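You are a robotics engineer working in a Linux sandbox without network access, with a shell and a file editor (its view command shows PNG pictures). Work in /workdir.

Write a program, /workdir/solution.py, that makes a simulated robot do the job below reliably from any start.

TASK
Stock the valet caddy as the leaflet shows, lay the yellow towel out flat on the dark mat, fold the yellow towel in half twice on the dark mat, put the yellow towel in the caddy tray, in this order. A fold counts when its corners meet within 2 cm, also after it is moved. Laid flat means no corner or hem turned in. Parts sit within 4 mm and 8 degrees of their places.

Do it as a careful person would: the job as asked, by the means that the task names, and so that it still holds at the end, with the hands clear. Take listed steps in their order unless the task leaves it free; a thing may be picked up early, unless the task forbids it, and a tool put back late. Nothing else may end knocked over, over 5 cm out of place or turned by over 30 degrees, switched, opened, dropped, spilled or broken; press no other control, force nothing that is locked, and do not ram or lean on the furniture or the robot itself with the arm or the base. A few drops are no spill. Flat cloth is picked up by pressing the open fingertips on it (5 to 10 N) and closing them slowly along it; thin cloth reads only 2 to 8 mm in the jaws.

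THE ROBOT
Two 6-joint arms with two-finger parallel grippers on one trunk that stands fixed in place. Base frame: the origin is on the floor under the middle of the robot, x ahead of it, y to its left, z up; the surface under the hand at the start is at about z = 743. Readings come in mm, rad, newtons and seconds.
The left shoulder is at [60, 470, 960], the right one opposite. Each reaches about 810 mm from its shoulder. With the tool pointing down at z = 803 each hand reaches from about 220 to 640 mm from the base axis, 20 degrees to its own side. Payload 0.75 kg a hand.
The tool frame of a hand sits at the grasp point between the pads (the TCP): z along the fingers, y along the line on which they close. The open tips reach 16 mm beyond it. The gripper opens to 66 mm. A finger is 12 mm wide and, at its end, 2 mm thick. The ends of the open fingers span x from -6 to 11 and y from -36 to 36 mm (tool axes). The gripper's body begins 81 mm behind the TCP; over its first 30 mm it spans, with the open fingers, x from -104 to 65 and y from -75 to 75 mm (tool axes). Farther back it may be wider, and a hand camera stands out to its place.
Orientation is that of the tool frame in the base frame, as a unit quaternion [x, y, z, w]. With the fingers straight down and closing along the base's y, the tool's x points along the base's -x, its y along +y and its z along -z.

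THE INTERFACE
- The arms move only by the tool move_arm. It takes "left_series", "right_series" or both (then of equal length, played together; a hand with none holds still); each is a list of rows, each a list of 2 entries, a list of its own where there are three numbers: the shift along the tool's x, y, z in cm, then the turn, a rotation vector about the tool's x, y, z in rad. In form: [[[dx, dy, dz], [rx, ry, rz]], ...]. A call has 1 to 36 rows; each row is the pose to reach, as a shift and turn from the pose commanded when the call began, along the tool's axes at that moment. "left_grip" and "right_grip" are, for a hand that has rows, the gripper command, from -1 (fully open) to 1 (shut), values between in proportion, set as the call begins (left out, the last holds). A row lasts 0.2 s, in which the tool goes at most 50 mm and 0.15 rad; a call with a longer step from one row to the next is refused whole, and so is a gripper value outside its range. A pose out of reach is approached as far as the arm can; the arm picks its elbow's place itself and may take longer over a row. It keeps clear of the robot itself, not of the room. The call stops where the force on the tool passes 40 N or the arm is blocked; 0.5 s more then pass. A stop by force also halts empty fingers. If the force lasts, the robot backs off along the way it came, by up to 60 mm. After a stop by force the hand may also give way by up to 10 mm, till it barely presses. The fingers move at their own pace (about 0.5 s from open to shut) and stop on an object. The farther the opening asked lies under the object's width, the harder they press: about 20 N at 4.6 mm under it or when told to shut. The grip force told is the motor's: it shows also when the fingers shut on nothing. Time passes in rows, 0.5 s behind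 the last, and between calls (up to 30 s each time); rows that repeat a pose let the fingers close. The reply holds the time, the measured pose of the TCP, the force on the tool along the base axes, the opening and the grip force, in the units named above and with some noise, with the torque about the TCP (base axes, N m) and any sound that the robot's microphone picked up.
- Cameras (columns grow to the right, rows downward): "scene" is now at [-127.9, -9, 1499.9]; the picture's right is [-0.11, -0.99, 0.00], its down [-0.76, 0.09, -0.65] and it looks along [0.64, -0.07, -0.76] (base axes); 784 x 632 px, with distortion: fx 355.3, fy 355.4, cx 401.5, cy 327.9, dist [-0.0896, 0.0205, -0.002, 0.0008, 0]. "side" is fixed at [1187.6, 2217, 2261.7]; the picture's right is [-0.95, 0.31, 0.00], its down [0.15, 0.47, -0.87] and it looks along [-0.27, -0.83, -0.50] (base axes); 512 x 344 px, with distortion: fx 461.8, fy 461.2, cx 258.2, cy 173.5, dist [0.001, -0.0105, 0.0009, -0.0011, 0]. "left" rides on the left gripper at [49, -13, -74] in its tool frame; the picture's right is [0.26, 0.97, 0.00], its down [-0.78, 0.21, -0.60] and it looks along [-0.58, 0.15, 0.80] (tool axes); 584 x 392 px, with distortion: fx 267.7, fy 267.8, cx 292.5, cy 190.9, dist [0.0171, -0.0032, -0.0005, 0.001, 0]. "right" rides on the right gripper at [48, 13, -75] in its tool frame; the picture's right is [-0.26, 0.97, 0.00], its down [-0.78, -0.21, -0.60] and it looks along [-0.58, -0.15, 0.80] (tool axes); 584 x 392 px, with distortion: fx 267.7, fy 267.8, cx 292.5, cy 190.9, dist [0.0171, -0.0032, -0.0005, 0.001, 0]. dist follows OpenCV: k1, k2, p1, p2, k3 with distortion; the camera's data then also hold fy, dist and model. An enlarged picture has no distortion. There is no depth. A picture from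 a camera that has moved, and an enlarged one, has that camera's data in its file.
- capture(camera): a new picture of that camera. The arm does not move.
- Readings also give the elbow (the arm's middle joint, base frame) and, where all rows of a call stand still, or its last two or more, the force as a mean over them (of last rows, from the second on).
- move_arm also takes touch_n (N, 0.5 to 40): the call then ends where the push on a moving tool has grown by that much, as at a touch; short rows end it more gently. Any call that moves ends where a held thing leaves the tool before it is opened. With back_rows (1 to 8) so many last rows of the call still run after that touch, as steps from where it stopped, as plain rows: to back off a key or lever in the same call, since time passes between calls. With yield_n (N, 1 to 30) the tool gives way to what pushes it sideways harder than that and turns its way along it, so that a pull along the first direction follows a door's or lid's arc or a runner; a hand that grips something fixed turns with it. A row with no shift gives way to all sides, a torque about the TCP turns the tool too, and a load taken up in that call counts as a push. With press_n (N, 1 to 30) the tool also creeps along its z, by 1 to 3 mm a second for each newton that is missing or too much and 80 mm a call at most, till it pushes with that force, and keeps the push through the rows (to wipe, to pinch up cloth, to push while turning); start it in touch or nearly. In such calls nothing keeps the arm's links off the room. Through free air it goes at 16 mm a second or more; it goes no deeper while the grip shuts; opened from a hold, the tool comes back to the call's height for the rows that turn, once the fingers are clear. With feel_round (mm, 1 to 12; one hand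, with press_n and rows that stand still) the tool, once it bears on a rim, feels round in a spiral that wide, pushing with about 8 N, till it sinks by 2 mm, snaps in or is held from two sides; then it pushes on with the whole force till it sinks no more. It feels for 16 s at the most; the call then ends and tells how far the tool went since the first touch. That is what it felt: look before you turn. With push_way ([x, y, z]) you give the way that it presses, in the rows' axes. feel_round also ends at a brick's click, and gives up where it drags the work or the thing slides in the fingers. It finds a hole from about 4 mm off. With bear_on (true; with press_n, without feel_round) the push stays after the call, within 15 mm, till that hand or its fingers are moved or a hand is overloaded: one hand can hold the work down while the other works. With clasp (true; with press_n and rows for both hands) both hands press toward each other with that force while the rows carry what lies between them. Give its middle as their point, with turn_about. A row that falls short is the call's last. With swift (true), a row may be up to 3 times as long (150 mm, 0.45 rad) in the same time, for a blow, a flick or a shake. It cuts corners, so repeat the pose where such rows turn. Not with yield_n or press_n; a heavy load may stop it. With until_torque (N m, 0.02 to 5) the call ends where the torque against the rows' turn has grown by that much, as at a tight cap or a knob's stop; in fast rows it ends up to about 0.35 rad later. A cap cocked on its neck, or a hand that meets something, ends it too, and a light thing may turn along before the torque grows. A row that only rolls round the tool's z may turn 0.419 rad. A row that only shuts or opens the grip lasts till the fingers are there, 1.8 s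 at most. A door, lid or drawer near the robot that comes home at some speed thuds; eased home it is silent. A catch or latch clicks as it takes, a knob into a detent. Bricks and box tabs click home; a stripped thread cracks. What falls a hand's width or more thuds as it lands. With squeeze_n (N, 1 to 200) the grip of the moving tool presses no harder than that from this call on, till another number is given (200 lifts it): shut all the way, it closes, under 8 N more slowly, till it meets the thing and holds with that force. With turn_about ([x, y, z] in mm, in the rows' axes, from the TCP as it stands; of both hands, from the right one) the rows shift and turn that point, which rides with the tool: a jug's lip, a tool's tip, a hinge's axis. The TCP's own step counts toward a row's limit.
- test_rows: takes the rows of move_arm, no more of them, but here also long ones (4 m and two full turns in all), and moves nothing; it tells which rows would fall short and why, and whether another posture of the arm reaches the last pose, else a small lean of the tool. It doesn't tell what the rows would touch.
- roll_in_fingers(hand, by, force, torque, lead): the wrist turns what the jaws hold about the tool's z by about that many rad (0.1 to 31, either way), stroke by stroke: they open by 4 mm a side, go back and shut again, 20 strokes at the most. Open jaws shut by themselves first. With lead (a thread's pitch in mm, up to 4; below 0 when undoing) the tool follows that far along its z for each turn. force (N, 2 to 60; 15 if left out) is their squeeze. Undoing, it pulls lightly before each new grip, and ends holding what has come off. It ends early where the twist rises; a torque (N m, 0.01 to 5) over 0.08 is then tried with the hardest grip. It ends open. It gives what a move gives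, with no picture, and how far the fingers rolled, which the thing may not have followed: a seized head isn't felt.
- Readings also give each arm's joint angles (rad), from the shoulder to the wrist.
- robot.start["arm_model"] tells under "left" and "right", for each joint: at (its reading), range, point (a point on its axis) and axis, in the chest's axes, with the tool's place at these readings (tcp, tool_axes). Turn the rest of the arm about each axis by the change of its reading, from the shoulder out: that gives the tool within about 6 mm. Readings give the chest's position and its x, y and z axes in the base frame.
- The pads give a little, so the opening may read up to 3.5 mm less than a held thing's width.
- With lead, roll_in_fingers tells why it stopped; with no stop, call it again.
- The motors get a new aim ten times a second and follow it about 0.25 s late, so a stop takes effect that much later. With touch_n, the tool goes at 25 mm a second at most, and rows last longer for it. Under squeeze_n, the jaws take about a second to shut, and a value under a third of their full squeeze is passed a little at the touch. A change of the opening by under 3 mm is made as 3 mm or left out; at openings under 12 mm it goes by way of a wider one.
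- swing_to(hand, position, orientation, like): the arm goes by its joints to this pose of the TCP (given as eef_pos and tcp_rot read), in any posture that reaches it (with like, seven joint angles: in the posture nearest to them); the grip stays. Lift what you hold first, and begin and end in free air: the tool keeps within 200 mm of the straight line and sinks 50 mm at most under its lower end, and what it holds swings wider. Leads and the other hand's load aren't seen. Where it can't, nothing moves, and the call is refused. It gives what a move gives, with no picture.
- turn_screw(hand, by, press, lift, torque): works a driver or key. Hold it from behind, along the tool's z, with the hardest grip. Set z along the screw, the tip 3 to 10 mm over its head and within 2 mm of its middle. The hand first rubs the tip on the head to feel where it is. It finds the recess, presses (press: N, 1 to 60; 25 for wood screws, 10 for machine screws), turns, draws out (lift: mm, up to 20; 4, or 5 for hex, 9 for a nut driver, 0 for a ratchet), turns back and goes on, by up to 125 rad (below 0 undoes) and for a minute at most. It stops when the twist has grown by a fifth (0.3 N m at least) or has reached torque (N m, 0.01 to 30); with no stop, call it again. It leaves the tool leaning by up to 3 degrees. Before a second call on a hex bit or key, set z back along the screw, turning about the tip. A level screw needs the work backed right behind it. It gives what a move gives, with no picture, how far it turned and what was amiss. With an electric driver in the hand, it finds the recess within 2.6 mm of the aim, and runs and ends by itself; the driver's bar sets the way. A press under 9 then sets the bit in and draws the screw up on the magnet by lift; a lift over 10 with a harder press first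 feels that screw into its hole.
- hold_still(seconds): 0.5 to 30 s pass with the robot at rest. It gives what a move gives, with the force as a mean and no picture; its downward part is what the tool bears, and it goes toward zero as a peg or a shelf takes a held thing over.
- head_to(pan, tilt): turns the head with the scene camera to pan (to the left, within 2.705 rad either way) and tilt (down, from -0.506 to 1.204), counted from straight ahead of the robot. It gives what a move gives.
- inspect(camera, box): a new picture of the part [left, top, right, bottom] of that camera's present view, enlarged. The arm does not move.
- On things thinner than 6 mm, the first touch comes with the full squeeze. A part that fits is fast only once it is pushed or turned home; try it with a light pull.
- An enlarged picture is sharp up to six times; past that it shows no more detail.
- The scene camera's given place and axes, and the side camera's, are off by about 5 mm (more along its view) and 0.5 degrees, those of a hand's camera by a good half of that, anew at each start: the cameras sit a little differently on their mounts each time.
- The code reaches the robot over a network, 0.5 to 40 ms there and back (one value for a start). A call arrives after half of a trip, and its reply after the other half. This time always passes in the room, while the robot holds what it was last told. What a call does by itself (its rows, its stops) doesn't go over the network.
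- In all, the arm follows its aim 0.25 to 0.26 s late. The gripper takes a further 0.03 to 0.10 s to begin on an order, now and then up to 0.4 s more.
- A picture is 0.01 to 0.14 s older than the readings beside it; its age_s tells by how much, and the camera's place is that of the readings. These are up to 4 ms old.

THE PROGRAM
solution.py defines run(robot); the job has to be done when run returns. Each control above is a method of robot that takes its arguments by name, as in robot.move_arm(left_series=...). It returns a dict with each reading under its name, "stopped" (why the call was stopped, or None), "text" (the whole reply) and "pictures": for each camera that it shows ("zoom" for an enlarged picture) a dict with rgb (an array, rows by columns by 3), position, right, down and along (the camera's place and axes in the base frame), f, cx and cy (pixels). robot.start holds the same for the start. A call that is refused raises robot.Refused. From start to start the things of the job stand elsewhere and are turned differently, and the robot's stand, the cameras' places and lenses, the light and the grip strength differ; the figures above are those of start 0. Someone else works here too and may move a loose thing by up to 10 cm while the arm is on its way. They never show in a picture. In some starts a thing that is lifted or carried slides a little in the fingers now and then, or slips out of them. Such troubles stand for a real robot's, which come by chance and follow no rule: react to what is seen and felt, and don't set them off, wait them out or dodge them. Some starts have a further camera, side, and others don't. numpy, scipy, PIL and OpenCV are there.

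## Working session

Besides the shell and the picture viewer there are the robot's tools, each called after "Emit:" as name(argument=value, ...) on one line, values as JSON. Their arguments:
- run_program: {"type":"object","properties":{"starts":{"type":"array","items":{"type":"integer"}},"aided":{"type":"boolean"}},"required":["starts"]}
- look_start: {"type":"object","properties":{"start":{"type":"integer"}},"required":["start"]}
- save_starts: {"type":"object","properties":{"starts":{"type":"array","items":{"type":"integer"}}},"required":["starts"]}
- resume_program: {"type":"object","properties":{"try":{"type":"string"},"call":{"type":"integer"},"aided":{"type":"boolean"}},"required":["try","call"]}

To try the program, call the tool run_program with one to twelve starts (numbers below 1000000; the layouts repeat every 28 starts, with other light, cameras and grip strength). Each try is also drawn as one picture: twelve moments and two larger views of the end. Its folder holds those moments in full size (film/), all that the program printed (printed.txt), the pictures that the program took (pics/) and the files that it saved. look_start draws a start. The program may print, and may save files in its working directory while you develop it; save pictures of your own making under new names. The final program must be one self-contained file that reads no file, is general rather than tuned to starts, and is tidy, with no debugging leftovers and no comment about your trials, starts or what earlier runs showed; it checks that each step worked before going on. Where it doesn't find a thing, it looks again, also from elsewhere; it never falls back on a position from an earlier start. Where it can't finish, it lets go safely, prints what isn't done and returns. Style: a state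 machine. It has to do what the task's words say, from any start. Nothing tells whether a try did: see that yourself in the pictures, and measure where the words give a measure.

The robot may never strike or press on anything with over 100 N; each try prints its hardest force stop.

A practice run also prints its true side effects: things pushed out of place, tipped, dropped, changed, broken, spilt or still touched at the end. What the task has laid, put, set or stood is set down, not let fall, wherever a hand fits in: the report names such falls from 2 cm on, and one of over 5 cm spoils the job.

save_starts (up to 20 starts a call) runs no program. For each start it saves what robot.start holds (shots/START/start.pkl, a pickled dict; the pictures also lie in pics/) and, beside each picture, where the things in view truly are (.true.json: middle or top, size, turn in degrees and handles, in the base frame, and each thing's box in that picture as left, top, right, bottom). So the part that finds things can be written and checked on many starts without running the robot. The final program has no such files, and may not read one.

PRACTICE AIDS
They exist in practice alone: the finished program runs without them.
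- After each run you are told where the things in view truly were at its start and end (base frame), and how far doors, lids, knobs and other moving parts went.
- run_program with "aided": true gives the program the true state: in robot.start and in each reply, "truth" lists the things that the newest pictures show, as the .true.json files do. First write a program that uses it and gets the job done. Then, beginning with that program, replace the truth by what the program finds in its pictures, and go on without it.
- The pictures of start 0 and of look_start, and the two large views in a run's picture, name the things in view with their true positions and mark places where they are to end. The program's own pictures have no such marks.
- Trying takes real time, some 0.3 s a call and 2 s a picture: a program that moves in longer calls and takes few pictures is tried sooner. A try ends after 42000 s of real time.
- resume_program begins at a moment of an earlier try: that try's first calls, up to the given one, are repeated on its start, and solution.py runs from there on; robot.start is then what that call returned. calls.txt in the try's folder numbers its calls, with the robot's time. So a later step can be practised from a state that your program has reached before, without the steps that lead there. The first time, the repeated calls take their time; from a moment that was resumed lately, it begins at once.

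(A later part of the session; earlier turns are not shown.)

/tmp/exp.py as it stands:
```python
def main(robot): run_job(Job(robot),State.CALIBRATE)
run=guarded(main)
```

```bash
cd /workdir && cat src/80_stock* src/30_cal* dev/hooks.py dev/b.sh dev/build.py
```

```text
# ---------------------------------------------------------------- the job

class State(Enum):
    CALIBRATE = auto()
    READ_LEAFLET = auto()
    FIND_CADDY = auto()
    FIND_PARTS = auto()
    NEXT_PART = auto()
    HAND_OVER = auto()
    SEAT_PART = auto()
    CHECK_STOCK = auto()
    FIND_TOWEL = auto()
    DRAW_OUT = auto()
    DOUBLE = auto()
    TAKE_SECOND = auto()
    TAKE_CORNERS = auto()
    SPREAD = auto()
    FOLD_ONCE = auto()
    FOLD_AGAIN = auto()
    STOW = auto()
    DONE = auto()


class Stocking:
    """The states that find the bench's things and stock the caddy."""

    def __init__(self, robot):
        self.rig = Rig(robot)
        self.first_views = [View(picture) for name, picture in robot.start["pictures"].items() if name != "side"]
        self.failures = Counter()
        self.mat = self.caddy = self.layout = self.part = None
        self.feet = {}          # where the parts stand that are not yet in the caddy
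        self.seated = []

    def standing(self, but=None):
        loose = [(part.shape, foot) for part, foot in self.feet.items() if part is not but]
        return loose + [(part.shape, self.seat_of(part)) for part in self.seated]

    def seat_of(self, part):
        return at(self.caddy.world(self.layout[part]), HOLE_Z)

    def level_at(self, xy):
        return MAT_Z if np.all(np.abs(self.mat.local(xy)) < MAT_HALF) else BENCH_Z

    def looks(self, arm, targets, distance, turn=0):
        """Views down on some points; each further turn takes them from another side."""
        views = []
        for target in targets:
            places = arm.viewpoints(target, distance, HOVER_Z + 40)
            if places:
                self.rig.travel(arm, places[turn % len(places)], height=HOVER_Z + 40,
                                opening=FULL_OPENING, pause=2)
                views.append(self.rig.look(arm))
        return views

    def calibrate(self):
        rig, turn = self.rig, self.failures[State.CALIBRATE]
        mat = self.mat or rough_mat(self.first_views)
        middle = mat.origin if mat else rig.left.shoulder[:2] * [1, 0] + [400.0, 0.0]
        for arm in rig.arms:
            rig.rest(arm)
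        shots = [shot for arm in rig.arms for shot in survey(rig, arm, middle, 1 - 0.06 * turn)]
        self.mat = rough_mat([view for _, view in shots])
        if self.mat is None:
            raise Trouble("the mat is not to be seen")
        self.mat, misfit = calibrate(rig, self.mat, shots)
        trace('cal', self.mat.origin, self.mat.yaw * 1000, misfit)  # dev
        keep('cal', dict(mat=self.mat, L=(rig.left.offsets, rig.left.mount), R=(rig.right.offsets, rig.right.mount)))  # dev
        if misfit > 0.6:
            raise Trouble("the pictures of the mat do not agree")
        for arm in rig.arms:
            balance_white(arm, self.mat, [view for own, view in shots if own is arm])
        return State.READ_LEAFLET

    def read_leaflet(self):
        rig, arm, turn = self.rig, self.rig.right, self.failures[State.READ_LEAFLET]
        for sideways in (-200, -80, -320, 40, 160):
            target = at(self.mat.world([MAT_HALF[0] + 90, sideways - 30 * turn]), 850.0 - 20 * turn)
            place = arm.aimed(target, 400, 0.0, np.array([0.7 - 0.1 * turn, 0.0]))
            if not arm.reaches(place):
                continue
            rig.go({arm: place}, opening=FULL_OPENING, pause=2)
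            view = rig.look(arm)
            keep('leaf', view)  # dev
            for corners in caddy_drawings(view)[:3]:
                close = rig.enlarge(arm, view, view.origin + 400 * view.sight(corners) @ view.axes.T, 8)
                keep('leafz', close)  # dev
                for outline in caddy_drawings(close)[:2]:
                    self.layout = read_drawing(close, outline)
                    if self.layout:
                        trace('leaflet', sideways, [self.layout[part][0] for part in PARTS])  # dev
                        return State.FIND_CADDY
        raise Trouble("the leaflet could not be read")

    def refined_caddy(self, view, caddy):
        for part in self.seated:
            view = without(view, part.shape, at(caddy.world(self.layout[part]), HOLE_Z))
        return measure_caddy(view, caddy, [self.layout[part] for part in self.seated])

    def locate_caddy(self, turn=0):
        arm, views = self.rig.right, []
        around = self.caddy.origin if self.caddy else self.mat.world([0.0, -2 * MAT_HALF[1]])
        for shift in ([0, 0], [0, -150], [120, 0], [-100, 0], [0, 150]):
            views += self.looks(arm, [at(around + shift, BLOCK_Z)], 420, turn)
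            caddy, sure = find_caddy(views, around - 250, around + 250)
            trace('caddy', sure, caddy and caddy.origin)  # dev
            if sure > 0.45:
                for view in self.looks(arm, [at(caddy.world(BLOCK.mean(0)), BLOCK_Z)], 330, turn):
                    views.append(view)
                    caddy = find_caddy([view], caddy.origin - 30, caddy.origin + 30)[0] or caddy
                    caddy = self.refined_caddy(view, caddy)
                    if caddy:
                        self.caddy = caddy
                        return view
        raise Trouble("the caddy is not to be seen")

    def find_caddy(self):
        self.locate_caddy(self.failures[State.FIND_CADDY])
        self.rig.rest(self.rig.right)
        return State.FIND_PARTS

    def find_parts(self):
        rig, turn = self.rig, sum(self.failures.values())
        wanted = [part for part in PARTS if part not in self.seated]
        low, high = self.mat.origin + WORK_AREA
        views = []
        for arm, rows, least in ((rig.left, (480, 330), 0.45), (rig.left, (180, 40), 0.4),
                                 (rig.right, (-100, -350), 0.3)):
            rig.rest(rig.other(arm))
            spots = [[-130, rows[1]], [-130, rows[0]], [20, rows[0]], [20, rows[1]]]
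            views += self.looks(arm, at(self.mat.world(spots), 800.0), 360, turn)
            found = find_parts(views, wanted, low, high)
            keep('items', views)  # dev
            trace('parts', *[(part.colour, xy, sure) for part, (xy, sure) in found.items()])  # dev
            self.feet = {part: at(xy, self.level_at(xy)) for part, (xy, sure) in found.items() if sure > least}
            if len(self.feet) == len(wanted) and (turn == 0 or arm is rig.right):
                return State.NEXT_PART
        raise Trouble("not all parts are to be seen")

    def next_part(self):
        if not self.feet:
            return State.CHECK_STOCK
        middle = self.handover_spot()
        self.part = min(self.feet, key=lambda part: (part.shape is STICK, length(self.feet[part] - middle)))
        near = length(self.feet[self.part][:2] - self.rig.right.shoulder[:2]) < 570
        return State.SEAT_PART if near else State.HAND_OVER

    def handover_spot(self, part=None):
        """A free spot on the mat, as near to both shoulders as may be."""
        spots = self.mat.world(plan_grid(30 - MAT_HALF, MAT_HALF - 29, 10.0).reshape(-1, 2))
        cost = np.max([length(spots - arm.shoulder[:2]) for arm in self.rig.arms], 0)
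        cost += 2 * np.maximum(DECK_X + 110 - spots[:, 0], 0)
        for _, foot in self.standing(but=part) if part else []:
            cost += 3 * np.maximum(90 - length(spots - foot[:2]), 0)
        return at(spots[cost.argmin()], MAT_Z)

    def hand_over(self):
        rig, part = self.rig, self.part
        standing = self.standing(but=part)
        rig.rest(rig.right)
        pick_up(rig, rig.left, part, self.feet[part], grips(part), standing)
        self.feet[part] = set_down(rig, rig.left, self.handover_spot(part), standing)
        return State.SEAT_PART

    def seat_part(self):
        rig, arm, part = self.rig, self.rig.right, self.part
        rig.rest(rig.left)
        standing = self.standing(but=part)
        load = best_grip(rig, arm, grips(part), self.seat_of(part), standing)[0]
        pick_up(rig, arm, part, self.feet[part], [load], standing)
        yaw = best_grip(rig, arm, [arm.load], self.seat_of(part), standing)[1].yaw
        peek = 7 * heading(yaw)     # so that the hole shows beside the held part
        carry(rig, arm, at(self.seat_of(part)[:2] + peek, BLOCK_Z + 30), yaw, standing)
        for attempt in range(3):
            view = check_load(rig, arm, play=3.0 if attempt else 1.2)
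            view = without(view, part.shape, arm.place.world(arm.load.foot))
            caddy = self.refined_caddy(view, self.caddy)
            if caddy is None:
                raise Trouble("the caddy is not where it was")
            trace('  caddy moved', caddy.origin - self.caddy.origin, (caddy.yaw - self.caddy.yaw) * 1000)  # dev
            self.caddy = caddy
            nudge = 1.5 * (attempt > 0) * heading(2.4 * (attempt + 2 * self.failures[State.SEAT_PART]))
            if sink_into(rig, arm, self.seat_of(part)[:2] + nudge, yaw):
                release(rig, arm)
                report(part)  # dev
                del self.feet[part]
                self.seated.append(part)
                return State.NEXT_PART if self.in_its_hole(rig.look(arm), part) else State.CHECK_STOCK
            rig.go({arm: [arm.load.place(at(self.seat_of(part)[:2] + shift, BLOCK_Z + 25), yaw)
                          for shift in (0.0, peek)]}, speed=50, pause=2)
        raise Trouble(f"the {part.name} does not go into its hole")

    def in_its_hole(self, view, part):
        seat = self.seat_of(part)
        sure = find_parts([view], [part], seat[:2] - 6, seat[:2] + 6, HOLE_Z)[part][1]
        trace('  seated', part.colour, sure)  # dev
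        return sure > 0.35

    def check_stock(self):
        """Looks at the caddy, and again from other sides at each part that does not show in its hole."""
        arm = self.rig.right
        view = self.locate_caddy(self.failures[State.CHECK_STOCK])
        keep('stock', view, caddy=self.caddy)  # dev
        missing = []
        for part in self.seated:
            top = self.seat_of(part) + part.shape.height * UP
            closer = (other for turn in range(4) for other in self.looks(arm, [top], 240, turn))
            if not any(self.in_its_hole(seen, part) for seen in itertools.chain([view], closer)):
                missing.append(part)
        self.rig.rest(arm)
        self.seated = [part for part in self.seated if part not in missing]
        if missing:
            raise Trouble(f"the {missing[0].name} does not stand in its hole")
        return State.FIND_TOWEL if len(self.seated) == len(PARTS) else State.FIND_PARTS

    def let_go(self):
        """Stands a held part on the mat and raises both hands."""
        for arm in self.rig.arms:
            arm.load = arm.load and felt_load(arm)
            if arm.load:
                self.feet[self.part] = set_down(self.rig, arm, self.handover_spot(self.part),
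                                                self.standing(but=self.part))


# ---------------------------------------------------------------- calibration on the mat

def mat_edge_pixels(view):
    """Pixels where dark grey meets the bench's beige, each with a step to its light side."""
    colour = blurred(view.rgb, 1.2)
    light = colour.mean(2)
    slope = np.dstack(np.gradient(light)[::-1])
    steep = length(slope)
    rows, columns = np.nonzero((steep > 0.07 * light + 2) & view.free)
    pixels, normal = np.c_[columns, rows].astype(float), unit(slope[rows, columns])
    before, here, after = (pick(steep, pixels + k * normal) for k in (-1, 0, 1))
    crest = (here > before) & (here >= after)
    pixels += normal * ((before - after) / np.minimum(2 * (before - 2 * here + after), -1e-3))[:, None]
    for reach in (4, 6):
        dark, bright = pick(colour, pixels - reach * normal), pick(colour, pixels + reach * normal) + 1
        ratio = dark / bright
        crest &= (ratio.mean(1) > 0.2) & (ratio.mean(1) < 0.62)
        crest &= (ratio[:, 2] > 1.08 * ratio[:, 0]) & (ratio[:, 2] < 1.9 * ratio[:, 0])
        crest &= (ratio[:, 1] > 0.97 * ratio[:, 0]) & (ratio[:, 1] < ratio[:, 2])
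        crest &= bright[:, 0] > 0.9 * bright[:, 2]
    return pixels[crest], normal[crest]


def mat_edge_points(view):
    """Those pixels laid on the mat's level, with their outward normals there."""
    pixels, normal = mat_edge_pixels(view)
    if len(pixels) == 0:
        return pixels, pixels, pixels
    points = view.on_level(pixels, MAT_Z)
    along = unit((view.on_level(pixels + across(normal), MAT_Z) - points)[:, :2])
    near = length(points - view.origin) < 3.0 * (view.origin[2] - MAT_Z)
    return pixels[near], points[near, :2], across(along)[near]


def rough_mat(views):
    """The mat's middle by a vote of the edges seen; None if too little of it shows."""
    found = [mat_edge_points(view)[1:] for view in views]
    points, normals = (np.vstack(part) for part in zip(*found))
    middle = []
    for axis, (low, high) in enumerate([(DECK_X + 130, 700), (-350, 350)]):
        square = np.abs(normals[:, axis]) > 0.9
        votes = points[square, axis] - np.sign(normals[square, axis]) * MAT_HALF[axis]
        counts, bins = np.histogram(votes, np.arange(low, high, 5.0))
        counts = ndimage.gaussian_filter1d(counts.astype(float), 5, mode="constant") * 12
        if counts.max() < 40:
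            return None
        middle.append(bins[counts.argmax()])
    return Frame(np.array(middle), 0.0)


def calibrate(rig, mat, shots):
    """Fits both arms' joint offsets and camera mounts, and the mat's place, to the mat's
    edges in the shots (pairs of arm and view). Returns the mat and the misfit in pixels."""
    spread = np.r_[np.tile([.015, .015, .02, .05, .05, .05, 3, 3, 4, .005, .005, .005], 2), 200, 200, .1]
    guess = np.r_[np.zeros(24), mat.origin, mat.yaw]
    sides = np.array([[1.0, 0.0], [0.0, 1.0], [-1.0, 0.0], [0.0, -1.0]])

    def unpack(values, arm):
        part = values[12 * rig.arms.index(arm):][:12]
        return part[:6], part[6:], Frame(values[24:26], values[26])

    def misfits(values, matches):
        errors = []
        for (arm, view), (sights, side) in zip(shots, matches):
            offsets, mount, frame = unpack(values, arm)
            origin, axes = arm.camera(view.joints, view.eye, offsets, mount)
            outward = frame.world(sides) - frame.origin
            facing = ((origin[:2] - frame.world(sides * MAT_HALF)) * outward).sum(1) > 0
            edges = at(frame.world(sides * MAT_HALF), np.where(facing, BENCH_Z, MAT_Z))
            planes = unit(np.cross(at(across(outward), 0.0), edges - origin)) @ axes
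            errors.append((sights * planes[side]).sum(1) * view.lens[0, 0])
        return np.concatenate(errors)

    values = guess.copy()
    for gate, scale in ((110, 20.0), (50, 6.0), (18, 2.0), (6, 0.6)):
        matches = []
        for arm, view in shots:
            offsets, mount, frame = unpack(values, arm)
            view.origin, view.axes = arm.camera(view.joints, view.eye, offsets, mount)
            pixels, points, normals = mat_edge_points(view)
            local = frame.local(points)
            fit = frame.local(frame.origin + normals) @ sides.T
            side = fit.argmax(1)
            beyond = ((local - (sides * MAT_HALF)[side]) * sides[side]).sum(1)
            keep = (fit.max(1, initial=0) > 0.9) & (np.abs(beyond) < gate)
            keep &= np.all(np.abs(local) < MAT_HALF + gate, 1)
            sights = unit(view.sight(pixels[keep])) if keep.any() else np.zeros((0, 3))
            matches.append((sights[::3], side[keep][::3]))

        def cost(trial):
            errors = misfits(trial, matches) / scale
            return np.r_[0.4 * np.sign(errors) * np.sqrt(np.log1p(errors ** 2)), (trial - guess) / spread]

        values = least_squares(cost, values, x_scale=spread, max_nfev=15).x
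    for arm in rig.arms:
        arm.offsets, arm.mount, mat = unpack(values, arm)
    seen = {arm: sum(len(side) for (own, _), (_, side) in zip(shots, matches) if own is arm)
            for arm in rig.arms}
    if min(seen.values()) < 200:
        return mat, math.inf
    return mat, float(np.median(np.abs(misfits(values, matches))))


BENCH_TINT = np.array([1.03, 1.0, 0.87])


def balance_white(arm, mat, views):
    """Sets a camera's gains so that the bench around the mat shows in its true tint."""
    around = plan_grid(-MAT_HALF - 30, MAT_HALF + 31, 5.0).reshape(-1, 2)
    points = at(mat.world(around[(np.abs(around) - MAT_HALF).max(1) > 12]), BENCH_Z)
    colours = np.vstack([view.sample(view.rgb, points[view.sees(points)]) for view in views])
    colours = colours[(colours.max(1) < 250) & (colours[:, 1] > np.percentile(colours[:, 1], 30))]
    gains = BENCH_TINT / np.median(colours / colours[:, 1:2], 0)
    arm.gains = arm.gains * gains / gains.min()
    trace('gains', arm.name, arm.gains)  # dev


# Looks at the mat for the left hand, mirrored for the right: the bearing off the mat as seen
# from the shoulder, the distance, the height, the roll, and the lean outward and to the left.
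SURVEY = [(-0.2, 590, 1060, 2.0, 0.4, 0.0), (-0.1, 460, 1040, 0.5, -0.1, -0.3),
          (-0.1, 460, 990, 0.5, -0.4, 0.3), (-0.1, 590, 980, -0.1, 0.7, 0.0),
          (0.3, 320, 1060, -0.5, 0.5, -0.5), (0.5, 410, 980, -1.6, -0.2, -0.2),
          (0.4, 410, 980, -2.0, 0.2, -0.1), (0.2, 350, 1040, -2.6, 0.8, 0.3)]


def survey(rig, arm, middle, stretch=1.0):
    """Looks at the mat from many sides; returns pairs of arm and view."""
    shots = []
    for swing, distance, z, roll, outward, sideways in SURVEY:
        azimuth = arm.azimuth(middle) + arm.side * swing
        way = heading(azimuth)
        place = Place(at(arm.shoulder[:2] + stretch * distance * way, z), azimuth + arm.side * roll,
                      outward * way + arm.side * sideways * across(way))
        if arm.reaches(place):
            rig.go({arm: place}, opening=FULL_OPENING, pause=2)
            shots.append((arm, rig.look(arm)))
    rig.rest(arm)
    return shots


# ---- development hooks
import pickle as _pickle, time as _time, os as _os, traceback as _tb
class Dev:
    cur=None; first=0
    def __init__(s,robot):
        s._r=robot; s.start=robot.start; s.Refused=robot.Refused; s.n=0; s.t=robot.start.get('time',0); s.t0=_time.time()
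        s.f=open('log.txt','w'); s.T={}; s.calls=open('calls.pkl','wb'); Dev.cur=s; s._note('start',{},robot.start); s.k=0; s.pics=[]
        _os.makedirs('dbg',exist_ok=True)
    def _note(s,name,kw,r):
        for t in r.get('truth') or []: s.T[t['name']]=t
        s.t=r.get('time',s.t)
        _pickle.dump((s.n,name,kw,{k:v for k,v in r.items() if k!='pictures'}),s.calls); s.calls.flush()
    def __getattr__(s,name):
        def call(**kw):
            s.n+=1; r=getattr(s._r,name)(**kw); s._note(name,kw,r)
            extra=[l for l in r['text'].split('\n') if any(w in l for w in ('stopped','reach','sound','heard','left the','slip','thud','click')) and 'as much as was asked' not in l]
            if extra and name!='test_rows': trace('   !',name,' | '.join(extra)[:260])
            return r
        return call
def _fmt(a):
    if isinstance(a,np.ndarray): return str(np.round(a.astype(float),1 if np.abs(a).max(initial=0)>5 else 2).tolist()).replace(' ','')
    if isinstance(a,(float,np.floating)): return '%.2f'%a
    if isinstance(a,(list,tuple)): return '['+','.join(_fmt(x) for x in a)+']'
    return str(a)
def trace(*a):
    s=Dev.cur; print(f'[{s.n+Dev.first} {s.t:.0f}s {_time.time()-s.t0:.0f}r]',*[_fmt(x) for x in a],file=s.f,flush=True)
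def keep(tag,obj=None,**kw):
    """saves views (as png + pickle) or other objects"""
    s=Dev.cur; s.k+=1; base=f'dbg/{s.k:03d}_{tag}'
    def pack(o):
        if isinstance(o,View):
            d=dict(o.__dict__); d['rgb']=cv2.imencode('.png',o.rgb)[1]; d['free']=cv2.imencode('.png',o.free.astype(np.uint8))[1]
            return ('View',{k:v for k,v in d.items() if k in('rgb','free','origin','axes','lens','distortion','size','joints','eye')})
        if isinstance(o,(Frame,Place)): return (type(o).__name__,dict(o.__dict__))
        if isinstance(o,Arm): return o.name
        if isinstance(o,(list,tuple)): return [pack(x) for x in o]
        if isinstance(o,dict): return {pack(k):pack(x) for k,x in o.items()}
        return o
    _pickle.dump(dict(obj=pack(obj),truth=dict(s.T),n=s.n,**pack(kw)),open(base+'.pkl','wb'))
def refresh_truth():
    s=Dev.cur; s.capture(camera='scene'); return s.T
def snap(tag,c,h):
    """scene zoom for my own eyes"""
    s=Dev.cur; v=View(s.start['pictures']['scene']) if 'scene' in s.start['pictures'] else getattr(s,'_sv',None) if '_sv' in s.__dict__ else None
    if v is None: v=s._sv=View(s.capture(camera='scene')['pictures']['scene'])
    P=np.array([[c[0]+a*h[0],c[1]+b*h[1],c[2]+e*h[2]] for a in (-1,1) for b in (-1,1) for e in (-1,1)])
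    uv=v.project(P); lo=np.maximum(uv.min(0),0); hi=np.minimum(uv.max(0),[783,631])
    z=View(s.inspect(camera='scene',box=[int(lo[0]),int(lo[1]),int(hi[0]),int(hi[1])])['pictures']['zoom']); keep(tag,z); return z
def guarded(fn):
    def run(robot):
        d=Dev(robot)
        try: fn(d)
        except Exception: trace('CRASH',_tb.format_exc()[-900:]); print('CRASH',_tb.format_exc()[-200:])
        trace('end')
    return run
def report(part):
    if not Dev.cur.T: return
    T=refresh_truth(); t=T['valet caddy']; F=Frame(np.array(t['centre'][:2]),math.radians(t['yaw']))
    trace('RESULT',part.colour,F.local(T[part.name]['centre']),T[part.name]['centre'][2],T[part.name]['tilt'],t['centre'])
def towel(tag=''):
    T=refresh_truth(); t=T['yellow towel']; c=np.array(t['own_corners'])
    trace('TOWEL',tag,c,'open',t['lies_open'],'top',t['top_z'],{k:v for k,v in t.items() if k not in('name','centre','corners','top_z','own_corners','lies_open','box')})
    return c
def save_job(job,name='job'):
    rig=job.rig
    d=dict(start={k:v for k,v in Dev.cur.start.items() if k!='pictures'},arms=[dict(offsets=a.offsets,mount=a.mount,lag=a.lag,gains=a.gains) for a in rig.arms],
           mat=(job.mat.origin,job.mat.yaw),caddy=(job.caddy.origin,job.caddy.yaw) if job.caddy else None,n=Dev.cur.n,first=Dev.first)
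    _pickle.dump(d,open(name+'.pkl','wb')); trace('SAVED',name)
def scene(mat,tag,z=800.,h=(260,330,80)): return snap(tag,at(mat.origin+[0,40],z),h)
def jaws(rig,arm,tag='jaws'):
    if not Dev.jaws: return
    u,w=(292+(35 if arm.name=='left' else -35)*0,150)
    z=rig._true_view(arm,Dev.cur.inspect(camera=arm.name,box=[u-110,w-100,u+110,w+120])['pictures']['zoom']); keep(tag,z)
Dev.jaws=True
def fold_dist(c):
    d=length(c[:,None]-c[None]); return np.round(d[np.triu_indices(4,1)])
def closeup(rig,arm,p,yaw,lean,dist=150,half=35,tag='close'):
    try:
        pl=arm.within_reach(arm.aimed(np.array(p,float),dist,yaw,np.array(lean,float))); rig.travel(arm,pl,height=HOVER_Z+20,opening=FULL_OPENING,pause=2)
    except Trouble as t: trace('no closeup',t); return
    v=rig.look(arm); P=np.array(p)+half*np.array([[1,1,0],[1,-1,0],[-1,1,0],[-1,-1,0],[0,0,.6]]); keep(tag,rig.enlarge(arm,v,P))
#!/bin/bash
# b.sh exp1 exp2 ... : concatenates experiments and builds
cd /workdir; rm -f /tmp/exp.py; for f in "$@"; do cat exp/$f.py >> /tmp/exp.py; done; python3 dev/build.py /tmp/exp.py
"""build.py [exp.py|final]  -> /workdir/solution.py"""
import sys,glob,re
mode=sys.argv[1]
src=''.join(open(f).read() for f in sorted(glob.glob('/workdir/src/*.py')))
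if mode=='final':
    src='\n'.join(l for l in src.split('\n') if not l.rstrip().endswith('# dev')).rstrip()+'\n'
else:
    src+='\n'+open('/workdir/dev/hooks.py').read()+'\n'+open(mode).read()
compile(src,'solution.py','exec')
open('/workdir/solution.py','w').write(src)
```

```bash
cd /workdir && cat dev/lib.py dev/dry2.py dev/mock.py dev/edit.py dev/tl.py dev/mkres.py; ls exp; ls runs | tail -15; cat exp/full.py
```

```text
"""offline access to the program's code and to kept data"""
import glob,pickle,sys,os,json
import numpy as np, cv2
sys.path.insert(0,'/workdir/dev')
from common import truth,start,loadpic,grid
np.set_printoptions(linewidth=200,suppress=True,precision=2)
def trace(*a): pass
def keep(*a,**k): pass
for _f in sorted(glob.glob('/workdir/src/*.py')): exec(compile(open(_f).read(),_f,'exec'),globals())
def unpack(o):
    if isinstance(o,tuple) and len(o)==2 and isinstance(o[0],str):
        if o[0]=='View':
            v=View.__new__(View); v.__dict__.update(o[1]); v.rgb=cv2.imdecode(v.rgb,1); v.free=cv2.imdecode(v.free,0)>0; return v
        if o[0] in('Frame','Place'): return globals()[o[0]](**o[1])
    if isinstance(o,list): return [unpack(x) for x in o]
    if isinstance(o,dict): return {k:unpack(x) for k,x in o.items()}
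    return o
def load(f): return unpack(pickle.load(open(f,'rb')))
def kept(run,tag): return [load(f) for f in sorted(glob.glob(f'{run}/dbg/*_{tag}.pkl'))]
def calls(run):
    out=[]; f=open(run+'/calls.pkl','rb')
    while True:
        try: out.append(pickle.load(f))
        except Exception: return out
def runs(n): return sorted(glob.glob(f'/workdir/runs/{n:03d}_*'),key=lambda r:int(r.split('start')[-1].split('_')[0]) if r.split('start')[-1].split('_')[0].isdigit() else 0)
class FakeRobot:
    def __init__(s,st): s.start=st
"""kinematic dry run of the towel states on all mats"""
from mock import *
import lib,traceback
g=vars(lib); g.update(towel=lambda *a:np.zeros((4,3)),scene=lambda *a,**k:None,jaws=lambda *a,**k:None,snap=lambda *a,**k:None,closeup=lambda *a,**k:None,fold_dist=lambda c:0,trace=lambda *a:print(*a) if '-v' in sys.argv else None)
MockRig.press=lambda s,shifts,force,rows,opening=None,**o:s.stay(list(shifts),rows,opening,press_n=force)
def rect(c,w,h,a=0.): return Frame(np.array(c,float),a).world(np.array([[1,1],[-1,1],[-1,-1],[1,-1]])*[w/2,h/2])
for m in MATS:
  for var in (0,1,2,3):
    g['VARIANT']=lambda j:var
    job=make(m); job.left_at=None; job.scoops={}; job.visits=Counter(); job.looped=False; job.inward=AHEAD; rig=job.rig; L,R=rig.arms; job.locate_caddy=lambda:None
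    job.caddy=Frame(job.mat.origin+[0,-410.],1.0+var*1.3); job.standing=lambda:[]
    st=State.FIND_TOWEL; c=job.mat.world([110,370]); rig.polys=[c+np.array([[-160,0],[-60,-100],[80,-70],[80,70],[-60,100]])]; seq=[]; n=0
    try:
        while st is not State.DONE:
            if st is State.DOUBLE: h=L.place.tip[:2]; rig.polys=[h+np.array([[0,0],[-90,-310],[0,-400],[90,-310]])]; rig.taut=315
            if st is State.TAKE_SECOND: h=L.place.tip[:2]; rig.polys=[h+np.array([[0,0],[-215,-215],[0,-430]])]
            if st is State.SPREAD:
                rig.taut=258; n+=1; mid=EASY_REACH if job.looped and job.towel_spot[0]>440 else job.towel_spot; rig.polys=[rect(mid,320-(30 if n<=var else 0),320)]
            if st is State.FOLD_ONCE:
                rig.taut=270; x=job.towel_spot[0]; ys=max(m[1]-110,-100); ol=g['let_lie']
                def ll(r,o): r.polys=[rect([x,ys],SIDE,160)]; ol(r,o); g['let_lie']=ol
                g['let_lie']=ll
            if st is State.FOLD_AGAIN:
                def ll(r,o): r.polys=[rect([max(m[0]-80,400),ys],160,160)]; ol(r,o); g['let_lie']=ol
                g['let_lie']=ll
            if st is State.STOW:
                def ll(r,o): r.polys=[rect(job.caddy.world(TRAY_MIDDLE),160,160)]; ol(r,o); g['let_lie']=ol
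                g['let_lie']=ll
            seq.append(st.name[:9]); st=getattr(job,st.name.lower())()
            if len(seq)>22: break
        print(m,var,'ok',len(seq),round(rig.maxlean,2))
    except Exception as e:
        tb=traceback.extract_tb(sys.exc_info()[2]); print(m,var,seq[-1],repr(e)[:90],[(f.name,f.lineno) for f in tb[1:3]])
        if 'ol' in globals(): g['let_lie']=ol
"""kinematic dry run: reach and exceptions only"""
from lib import *
import lib
S0=start(0) if callable(start) else None
class MockRig(Rig):
    def __init__(s):
        super().__init__(FakeRobot(S0)); s.polys=[]; s.log=[]; s.maxlean=0; s.moves=0; s.taut=1e9
        for a in s.arms: a.width=66.
        s.pic={a:S0['pictures'][a.name] for a in s.arms}; s.eyes={a:a.eye(View(s.pic[a])) for a in s.arms}
    def move(s,paths,speed=200.,opening=None,pause=0,**o):
        paths={a:p if isinstance(p,list) else [p] for a,p in paths.items()}
        s._keep_apart(s._steps(paths,speed))
        for a,steps in s._steps(paths,speed).items():
            pl=[a.solve(q,slack=0.1) for q in steps]
            if any(j is None for j in pl): raise Trouble(f'way out of {a.name} reach {[np.round(q.point) for q,j in zip(steps,pl) if j is None][0]}')
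            a.joints=pl[-1]; a.told_point,a.told_axes,_=a.forward(a.joints)
            if opening is not None: a.width=max(opening,2.5)
            s.maxlean=max(s.maxlean,*[length(q.lean) for q in steps])
        s.moves+=1; pull=max(0,span(s)-s.taut)*0.6; w=unit(s.right.place.tip-s.left.place.tip); s.left.force=pull*w; s.right.force=-pull*w
    def stay(s,arms,rows=1,opening=None,**o):
        for a in arms:
            if opening is not None: a.width=max(opening,2.5)
            if 'press_n' in o: a.force=np.array([0,0,9.])
    def wait(s,t): pass
    def allows(s,a,p): return True
    def look(s,a):
        v=View(s.pic[a]); v.origin,v.axes=a.camera(a.joints,s.eyes[a],a.offsets,a.mount); v.rgb=np.full_like(v.rgb,70)
        for P in s.polys:
            P=np.array(P,float); Q=np.vstack([np.linspace(p,q,20) for p,q in zip(P,np.roll(P,-1,0))])
            cv2.fillPoly(v.rgb,[(v.project(at(Q,CLOTH_Z)).clip(-3000,3000)*8).astype(np.int32)],(220,190,40),cv2.LINE_AA,3)
        return v.behind([a.place.world(o) for o in a.finger_outlines()])
for n in ('towel','scene','save_job','report'): setattr(lib,n,lambda *a,**k:None)
def make(mat):
    job=Job.__new__(Job); job.rig=MockRig(); job.mat=Frame(np.array(mat,float),0.); job.towel=None; job.turns={}; job.failures=Counter(); job.seated=[]; job.feet={}
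    job.caddy=Frame(job.mat.origin+[0,-410.],0.); return job
MATS=[(385,-10),(385,40),(435,-110),(435,40),(485,-110),(485,-160)]
if '-h' in sys.argv:
    _ka=Rig._keep_apart
    def ka(s,ways):
        try: _ka(s,ways)
        except Trouble:
            now={a:a.place for a in s.arms}
            for ps in list(zip(*ways.values()))[::2]:
                P={**now,**dict(zip(ways,ps))}; print([(np.round(p.tip),round(p.yaw,2),np.round(p.lean,2)) for p in P.values()],round(hands_apart(*P.values())))
            sys.exit()
    Rig._keep_apart=ka
def sub(path,*pairs):
    s=open(path).read()
    for a,b in pairs:
        assert s.count(a)==1,(path,a,s.count(a))
        s=s.replace(a,b)
    open(path,'w').write(s)
def between(path,first,last,text):
    s=open(path).read(); a=s.index(first); b=s.index(last,a) if last else len(s)
    open(path,'w').write(s[:a]+text+s[b:])
"""tl.py RUN start... : short towel log"""
import sys,re,glob
run=sys.argv[1]; starts=sys.argv[2:] or sorted((d.split('start')[1] for d in glob.glob(f'/workdir/runs/{run}_start*')),key=int)
for s in starts:
    L=open(f'/workdir/runs/{run}_start{s}/log.txt').read().split('\n')
    i=next((k for k,l in enumerate(L) if '== FIND_TOWEL' in l),None)
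    if i is None: continue
    print('=====',s,[l for l in L if '] cal ' in l][0].split('cal ')[1].split(' ')[0] if any('] cal ' in l for l in L) else ''); out=[]
    for l in L[i:]:
        m=re.match(r'\[(\d+) (\d+)s \d+r\] (.*)',l)
        if not m: continue
        t=m[3].strip(); t=re.sub(r'(\d)\.0+(?=[,\] ]|$)',r'\1',t)
        if t.startswith('=='): out.append(f'\n{m[1]}:{t[3:]}' if 'FIND_TOWEL' in t or 'FOLD' in t or 'STOW' in t else f'{m[1]}:{t[3:]}')
        elif t.startswith('TOWEL scan'): out.append('open'+t.split('open')[1].split(' {')[0]+' z'+str([int(float(x)) for x in re.findall(r',([\d.]+)\]',t.split(' open')[0])]).replace(' ',''))
        elif t.startswith('measures'): out.append('M'+t.split(' ',2)[2])
        elif re.match('VARIANT|FOLD|TRAY|TROUBLE|CRASH',t) or 'force' in t and '!' in t: out.append(t[:150])
    print(' '.join(out).lstrip('\n'))
"""mkres.py run:call ... -> exp/res.py, the calibration that resumed experiments need"""
from lib import *
import base64
out=[]
for a in sys.argv[1:]:
    run,call=a.split(':'); r='/workdir/runs/'+run; d=pickle.load(open(r+'/job.pkl','rb'))
    off=d.get('first',0)
    rep=[c[3] for c in calls(r) if c[0]+off<=int(call) and 'left_eef_pos' in c[3]][-1]
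    st={k:d['start'][k] for k in ('arm_model','chest position')}
    out.append(dict(key=np.r_[rep['left_eef_pos'],rep['right_eef_pos']],start=st,arms=d['arms'],mat=d['mat'],caddy=d['caddy'],call=int(call),name=a))
open('/workdir/exp/res.py','w').write('''
import base64 as _b
_RES=_pickle.loads(_b.b64decode(%r))
def resumed(robot,cls):
    s=robot.start; d=min(_RES,key=lambda d:length(d['key']-np.r_[s['left_eef_pos'],s['right_eef_pos']]))
    robot.start={**s,**d['start'],'pictures':{n:robot.capture(camera=n)['pictures'][n] for n in ('left','right')}}
    job=cls(robot); Dev.first=d['call']; job.resume_name=d['name']; trace('RESUMED',d['name'])
    for a,c in zip(job.rig.arms,d['arms']): a.offsets,a.mount,a.gains=c['offsets'],c['mount'],c['gains']
    job.mat=Frame(*d['mat']); job.caddy=Frame(*d['caddy']); save_job(job)
    return job
'''%base64.b64encode(pickle.dumps(out)))
base.py
c1.py
c2.py
cl.py
cm.py
e1.py
e2.py
e2b.py
e3.py
e4.py
e5.py
full.py
res.py
s1.py
s2.py
s3.py
s4.py
s5.py
s6.py
s7.py
s8.py
stock.py
t1.py
t2.py
tw.py
041_start15
042_start16
043_start23
044_start1
044_start11
044_start12
044_start16
044_start18
044_start22
044_start25
044_start26
044_start3
044_start4
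044_start5
044_start7
def main(robot): run_job(Job(robot),State.CALIBRATE)
run=guarded(main)
```

```bash
cd /workdir && python3 dev/tl.py 044 1 4 7 11 16 | cut -c1-420; nproc; free -g | head -2
```

```text
===== 1 [433.0,-54.7]
340:FIND_TOWEL open 0.24 top 809 z[741,749,774,743] M0.47 [-66.7,-93,-234.5,-161.8] rag 50.36 area 0.25 347:DRAW_OUT VARIANT 3 360:DOUBLE 387:TAKE_SECOND 400:SPREAD 
415:FIND_TOWEL open 0.98 top 759 z[753,754,752,759] M-0.03 [5.7,-4.5,-14.2,-1.2] rag 18.74 area 1.02 421:TAKE_CORNERS 439:SPREAD 
455:FIND_TOWEL open 0.98 top 762 z[753,754,754,762] M-0.04 [1.2,-3.4,-12.7,0.5] rag 19.81 area 1.02 461:TAKE_CORNERS 479:SPREAD 
494:FIND_TOWEL open 0.97 top 758 z[753,754,755,758] M-0.02 [-8.3,-1.2,-14.9,0.5] rag 19.02 area 1.01 M-0.02 [-8.3,-1.2,-14.9,0.5] rag 19.02 area 1.01 
500:FOLD_ONCE TROUBLE a move ended early: out of reach
===== 4 [433.4,-112.5]
357:FIND_TOWEL open 0.31 top 801 z[741,762,769,741] M0.15 [-104.2,-141,-139.8,-136.8] rag 37.30 area 0.33 362:DRAW_OUT VARIANT 3 375:DOUBLE 400:TAKE_SECOND 413:SPREAD 
428:FIND_TOWEL open 0.94 top 760 z[747,744,744,744] M-0.02 [-11,1.4,-10.7,-1.4] rag 15.25 area 1.01 437:TAKE_CORNERS 455:SPREAD 
470:FIND_TOWEL open 0.99 top 755 z[749,744,744,744] M0.02 [-6.9,0.8,-1.5,-2] rag 8.68 area 1.03 483:TAKE_CORNERS 501:SPREAD 
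517:FIND_TOWEL open 0.96 top 757 z[747,744,744,744] M-0 [-12,1.8,-13.9,3.6] rag 10.43 area 1.02 M-0 [-12,1.8,-13.9,3.6] rag 10.43 area 1.02 
527:FOLD_ONCE FOLD1 [303,308,13,19,310,316] M0.07 [8.9,-0.1,1.9,-6.8] rag 12.03 area 0.53 
560:FOLD_AGAIN FOLD2 [49,34,33,22,55,51] M-0.05 [29.6,0.8,-11.8,-1] rag 17.46 area 0.28 
598:STOW TRAY [[-92.1,10],[-75.7,48],[-83.4,23.7],[-172.5,-43.5]] [42,35,104,38,138,112] M-0.38 [12.2,-31.8,135.1,-18.4] rag 42.41 area 0.27
===== 7 [481.6,-114.9]
347:FIND_TOWEL open 0.34 top 791 z[741,758,747,741] M0.20 [-91.9,-138.1,-140.3,-126.8] rag 42.03 area 0.34 352:DRAW_OUT VARIANT 0 365:DOUBLE 396:TAKE_SECOND 410:SPREAD 
430:FIND_TOWEL open 0.97 top 761 z[753,761,745,741] M0.05 [4.1,5.5,-20.6,-11.8] rag 12.15 area 1 436:TAKE_CORNERS 454:SPREAD 
472:FIND_TOWEL open 0.97 top 757 z[755,745,746,744] M0.02 [-2.1,-2.4,-14.4,-5.8] rag 7.52 area 1 488:TAKE_CORNERS 506:SPREAD 
523:FIND_TOWEL open 0.97 top 756 z[754,746,744,744] M0 [-10.2,0.4,-16.2,-1.1] rag 8.98 area 1 M0 [-10.2,0.4,-16.2,-1.1] rag 8.98 area 1 
539:FOLD_ONCE FOLD1 [313,318,8,5,312,316] M0.03 [2.95,-0.51,0.33,-3.14] rag 8.95 area 0.53 
572:FOLD_AGAIN ! move_arm stopped in row 1 (right hand): the force on the tool passed its limit at 51 N (the readings are from after the stop); the commanded pose is FOLD2 [25,30,7,11,20,25] M-0.05 [5.8,10.6,-3,-7.1] rag 13.21 area 0.27 
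619:STOW TRAY [[-62.7,101.8],[-72.1,56.5],[-74.8,85.1],[-80.4,96.8]] [46,21,19,29,41,13] M-0.11 [-11.4,-4,-42,-0.7] rag 22.97 area 0.21
===== 11 [431.8,40.3]
346:FIND_TOWEL open 0.27 top 800 z[748,741,791,741] M0.03 [-104.6,-185.1,-129.4,-159.4] rag 31.93 area 0.28 353:DRAW_OUT VARIANT 3 366:DOUBLE 391:TAKE_SECOND 405:SPREAD 
420:FIND_TOWEL open 0.96 top 756 z[747,752,744,744] M0 [-11.9,1.4,-10.7,-4.2] rag 8.83 area 1.01 
426:FOLD_ONCE FOLD1 [304,332,24,29,287,315] M0.01 [16,-0.9,4.1,-5.2] rag 17.01 area 0.54 
461:FOLD_AGAIN FOLD2 [107,67,25,44,90,48] M0.19 [18.8,28.5,-7.8,-5.3] rag 25.42 area 0.28 
500:STOW TRAY [[93.4,-61.2],[35.7,-24],[60,-42.9],[95,-72.2]] [71,40,11,32,78,47] M-0.06 [-4.3,-26.5,21.5,-1.3] rag 12.36 area 0.25
===== 16 [425.4,40.6]
363:FIND_TOWEL open 0.28 top 793 z[741,742,744,741] M-0.33 [-176.2,-165.9,-32.7,-153] rag 44.87 area 0.29 370:DRAW_OUT VARIANT 3 383:DOUBLE 412:TAKE_SECOND 425:SPREAD 
440:FIND_TOWEL open 0.94 top 758 z[744,758,744,744] M0 [-9.5,0.4,-17,-5.7] rag 6.50 area 1 446:TAKE_CORNERS 464:SPREAD 
481:FIND_TOWEL open 0.95 top 760 z[744,760,748,744] M-0.03 [-5.5,1.7,-29.2,-0.9] rag 14.31 area 0.99 493:TAKE_CORNERS 511:SPREAD 
527:FIND_TOWEL open 0.90 top 760 z[744,749,746,751] M-0.06 [-26.8,-6.9,-35.2,-3] rag 9.99 area 0.93 M-0.06 [-26.8,-6.9,-35.2,-3] rag 9.99 area 0.93 537:TAKE_CORNERS 555:SPREAD 
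570:FIND_TOWEL open 0.94 top 757 z[744,755,746,753] M-0.01 [-14.1,-1.2,-21.9,-2.8] rag 13.28 area 0.99 M-0.01 [-14.1,-1.2,-21.9,-2.8] rag 13.28 area 0.99 
576:FOLD_ONCE FOLD1 [306,331,27,38,281,306] M0.01 [21.1,-14.1,5.6,7.7] rag 23.27 area 0.54 
609:FOLD_AGAIN ! move_arm stopped in row 1 (right hand): the force on the tool passed its limit at 48 N (the readings are from after the stop); the commanded pose is FOLD2 [85,30,26,55,75,26] M0.02 [34.7,-3.4,-3,23.1] rag 32.45 area 0.30 
647:STOW TRAY [[103.4,-64.8],[37.5,-34.9],[86,-58.7],[93.2,-49.5]] [73,19,21,54,61,19] M0.08 [-0,-11.5,13.2,-12.1] rag 21.62 area 0.26
2
               total        used        free      shared  buff/cache   available
Mem:               3           0           3           0           0           3
```

```bash
cd /workdir/dev && cat vj.py vout.py && ls ../runs/044_start11/dbg | tail -42 | tr '\n' ' '; python3 vj.py 4 400 300 044 4:edge,stack 7:edge,stack 11:edge,stack 16:edge,stack
```

```text
"""vj.py cols w h run start:tag:idx,.. ..."""
from vout import *
cols,w,h=map(int,sys.argv[1:4]); ims=[];lab=[]; n=int(sys.argv[4])
for a in sys.argv[5:]:
    s,t,*sel=a.split(':')
    for r in runs(n):
        if s!='all' and r.split('start')[-1] not in s.split(','): continue
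        ks=[k for tt in t.split(',') for k in kept(r,tt)]; ks.sort(key=lambda k:k['n'])
        if sel and '-' in sel[0][1:] and ',' not in sel[0]: lo,hi=map(int,sel[0].split('-')); ks=[k for k in ks if lo<=k['n']<=hi]
        elif sel: ks=[ks[int(i)] for i in sel[0].split(',') if -len(ks)<=int(i)<len(ks)]
        for k in ks: ims.append(k['obj'].rgb); lab.append(r.split('start')[-1]+' '+str(k['n']))
grid(ims,cols,'/workdir/view/a.png',size=(w,h),labels=lab)
from lib import *
def ortho(views,low,n,z=744.5):
    g=at(plan_grid(low,low+n,1.0),z); tot=np.zeros(g.shape); W=np.zeros(g.shape[:2])
    for v in views:
        r=g-v.origin; st=-unit(r)[...,2]; w=v.sees(g)*(st>0.6)*(400*st/length(r))**12
        tot+=w[...,None]*v.sample(v.rgb,g); W+=w
    return (tot/(W[...,None]+1e-30)).astype(np.uint8)
def draw(views,around,tr=None,n=520,marks=True):
    o=Outline(views,np.array(around,float)); 
    c=(o.border.min(0)+o.border.max(0))/2 if len(o.border) else np.array(around[:2],float)
    low=np.round(c)-n//2; im=np.ascontiguousarray(ortho(views,low,n)[::-1,::-1])
    px=lambda p:(int(round(n-1-(p[1]-low[1]))),int(round(n-1-(p[0]-low[0]))))
    if marks and len(o.border):
        for p in o.border[::4]: cv2.circle(im,px(p),0,(255,0,0),-1)
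        for k in o.corners()[:6]:
            for w,r in zip(k.ways,k.runs): cv2.line(im,px(k.point),px(k.point+w*20),(0,0,255),1)
            cv2.putText(im,'%.1f'%k.flaw,px(k.point-k.inward*22+[-5,12]),0,0.5,(0,255,255),1,cv2.LINE_AA)
    if tr is not None:
        for i,p in enumerate(tr['yellow towel']['own_corners']): cv2.circle(im,px(p),4,(255,0,255),1); cv2.putText(im,'%d:%d'%(i,p[2]-743),px(np.array(p)+[8,-8,0]),0,0.4,(255,255,255),1,cv2.LINE_AA)
    return im,o
if __name__=='__main__':
    n=int(sys.argv[1]); cols=int(sys.argv[2]); sz=int(sys.argv[3]); sel=sys.argv[4].split(',') if len(sys.argv)>4 and sys.argv[4]!='all' else None; which=list(map(int,sys.argv[5].split(','))) if len(sys.argv)>5 else None
    ims=[];lab=[]
    for r in runs(n):
        s=r.split('start')[-1]
        if sel and s not in sel: continue
        ks=kept(r,'scan')
        for i,k in enumerate(ks):
            if which and i not in which and i-len(ks) not in which: continue
            im,o=draw(k['obj'],k['around'],k['truth'] if 'yellow towel' in k['truth'] else None); ims.append(im); lab.append(f"{s} #{i} n{k['n']} v{len(k['obj'])} a{o.area/SIDE**2:.2f}")
    grid(ims,cols,'/workdir/view/a.png',size=(sz,sz),labels=lab)
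025_held.pkl 026_hover.pkl 027_held.pkl 028_held.pkl 029_hover.pkl 030_held.pkl 031_held.pkl 032_hover.pkl 033_held.pkl 034_held.pkl 035_hover.pkl 036_held.pkl 037_held.pkl 038_hover.pkl 039_held.pkl 040_held.pkl 041_hover.pkl 042_held.pkl 043_held.pkl 044_hover.pkl 045_held.pkl 046_held.pkl 047_stock.pkl 048_scan.pkl 049_jaws.pkl 050_scan.pkl 051_jaws.pkl 052_scan.pkl 053_jaws.pkl 054_scan.pkl 055_jaws.pkl 056_jaws.pkl 057_scan.pkl 058_edge.pkl 059_jaws.pkl 060_jaws.pkl 061_p_hangf2.pkl 062_scan.pkl 063_stack.pkl 064_jaws.pkl 065_p_hang3.pkl 066_scan.pkl 
```

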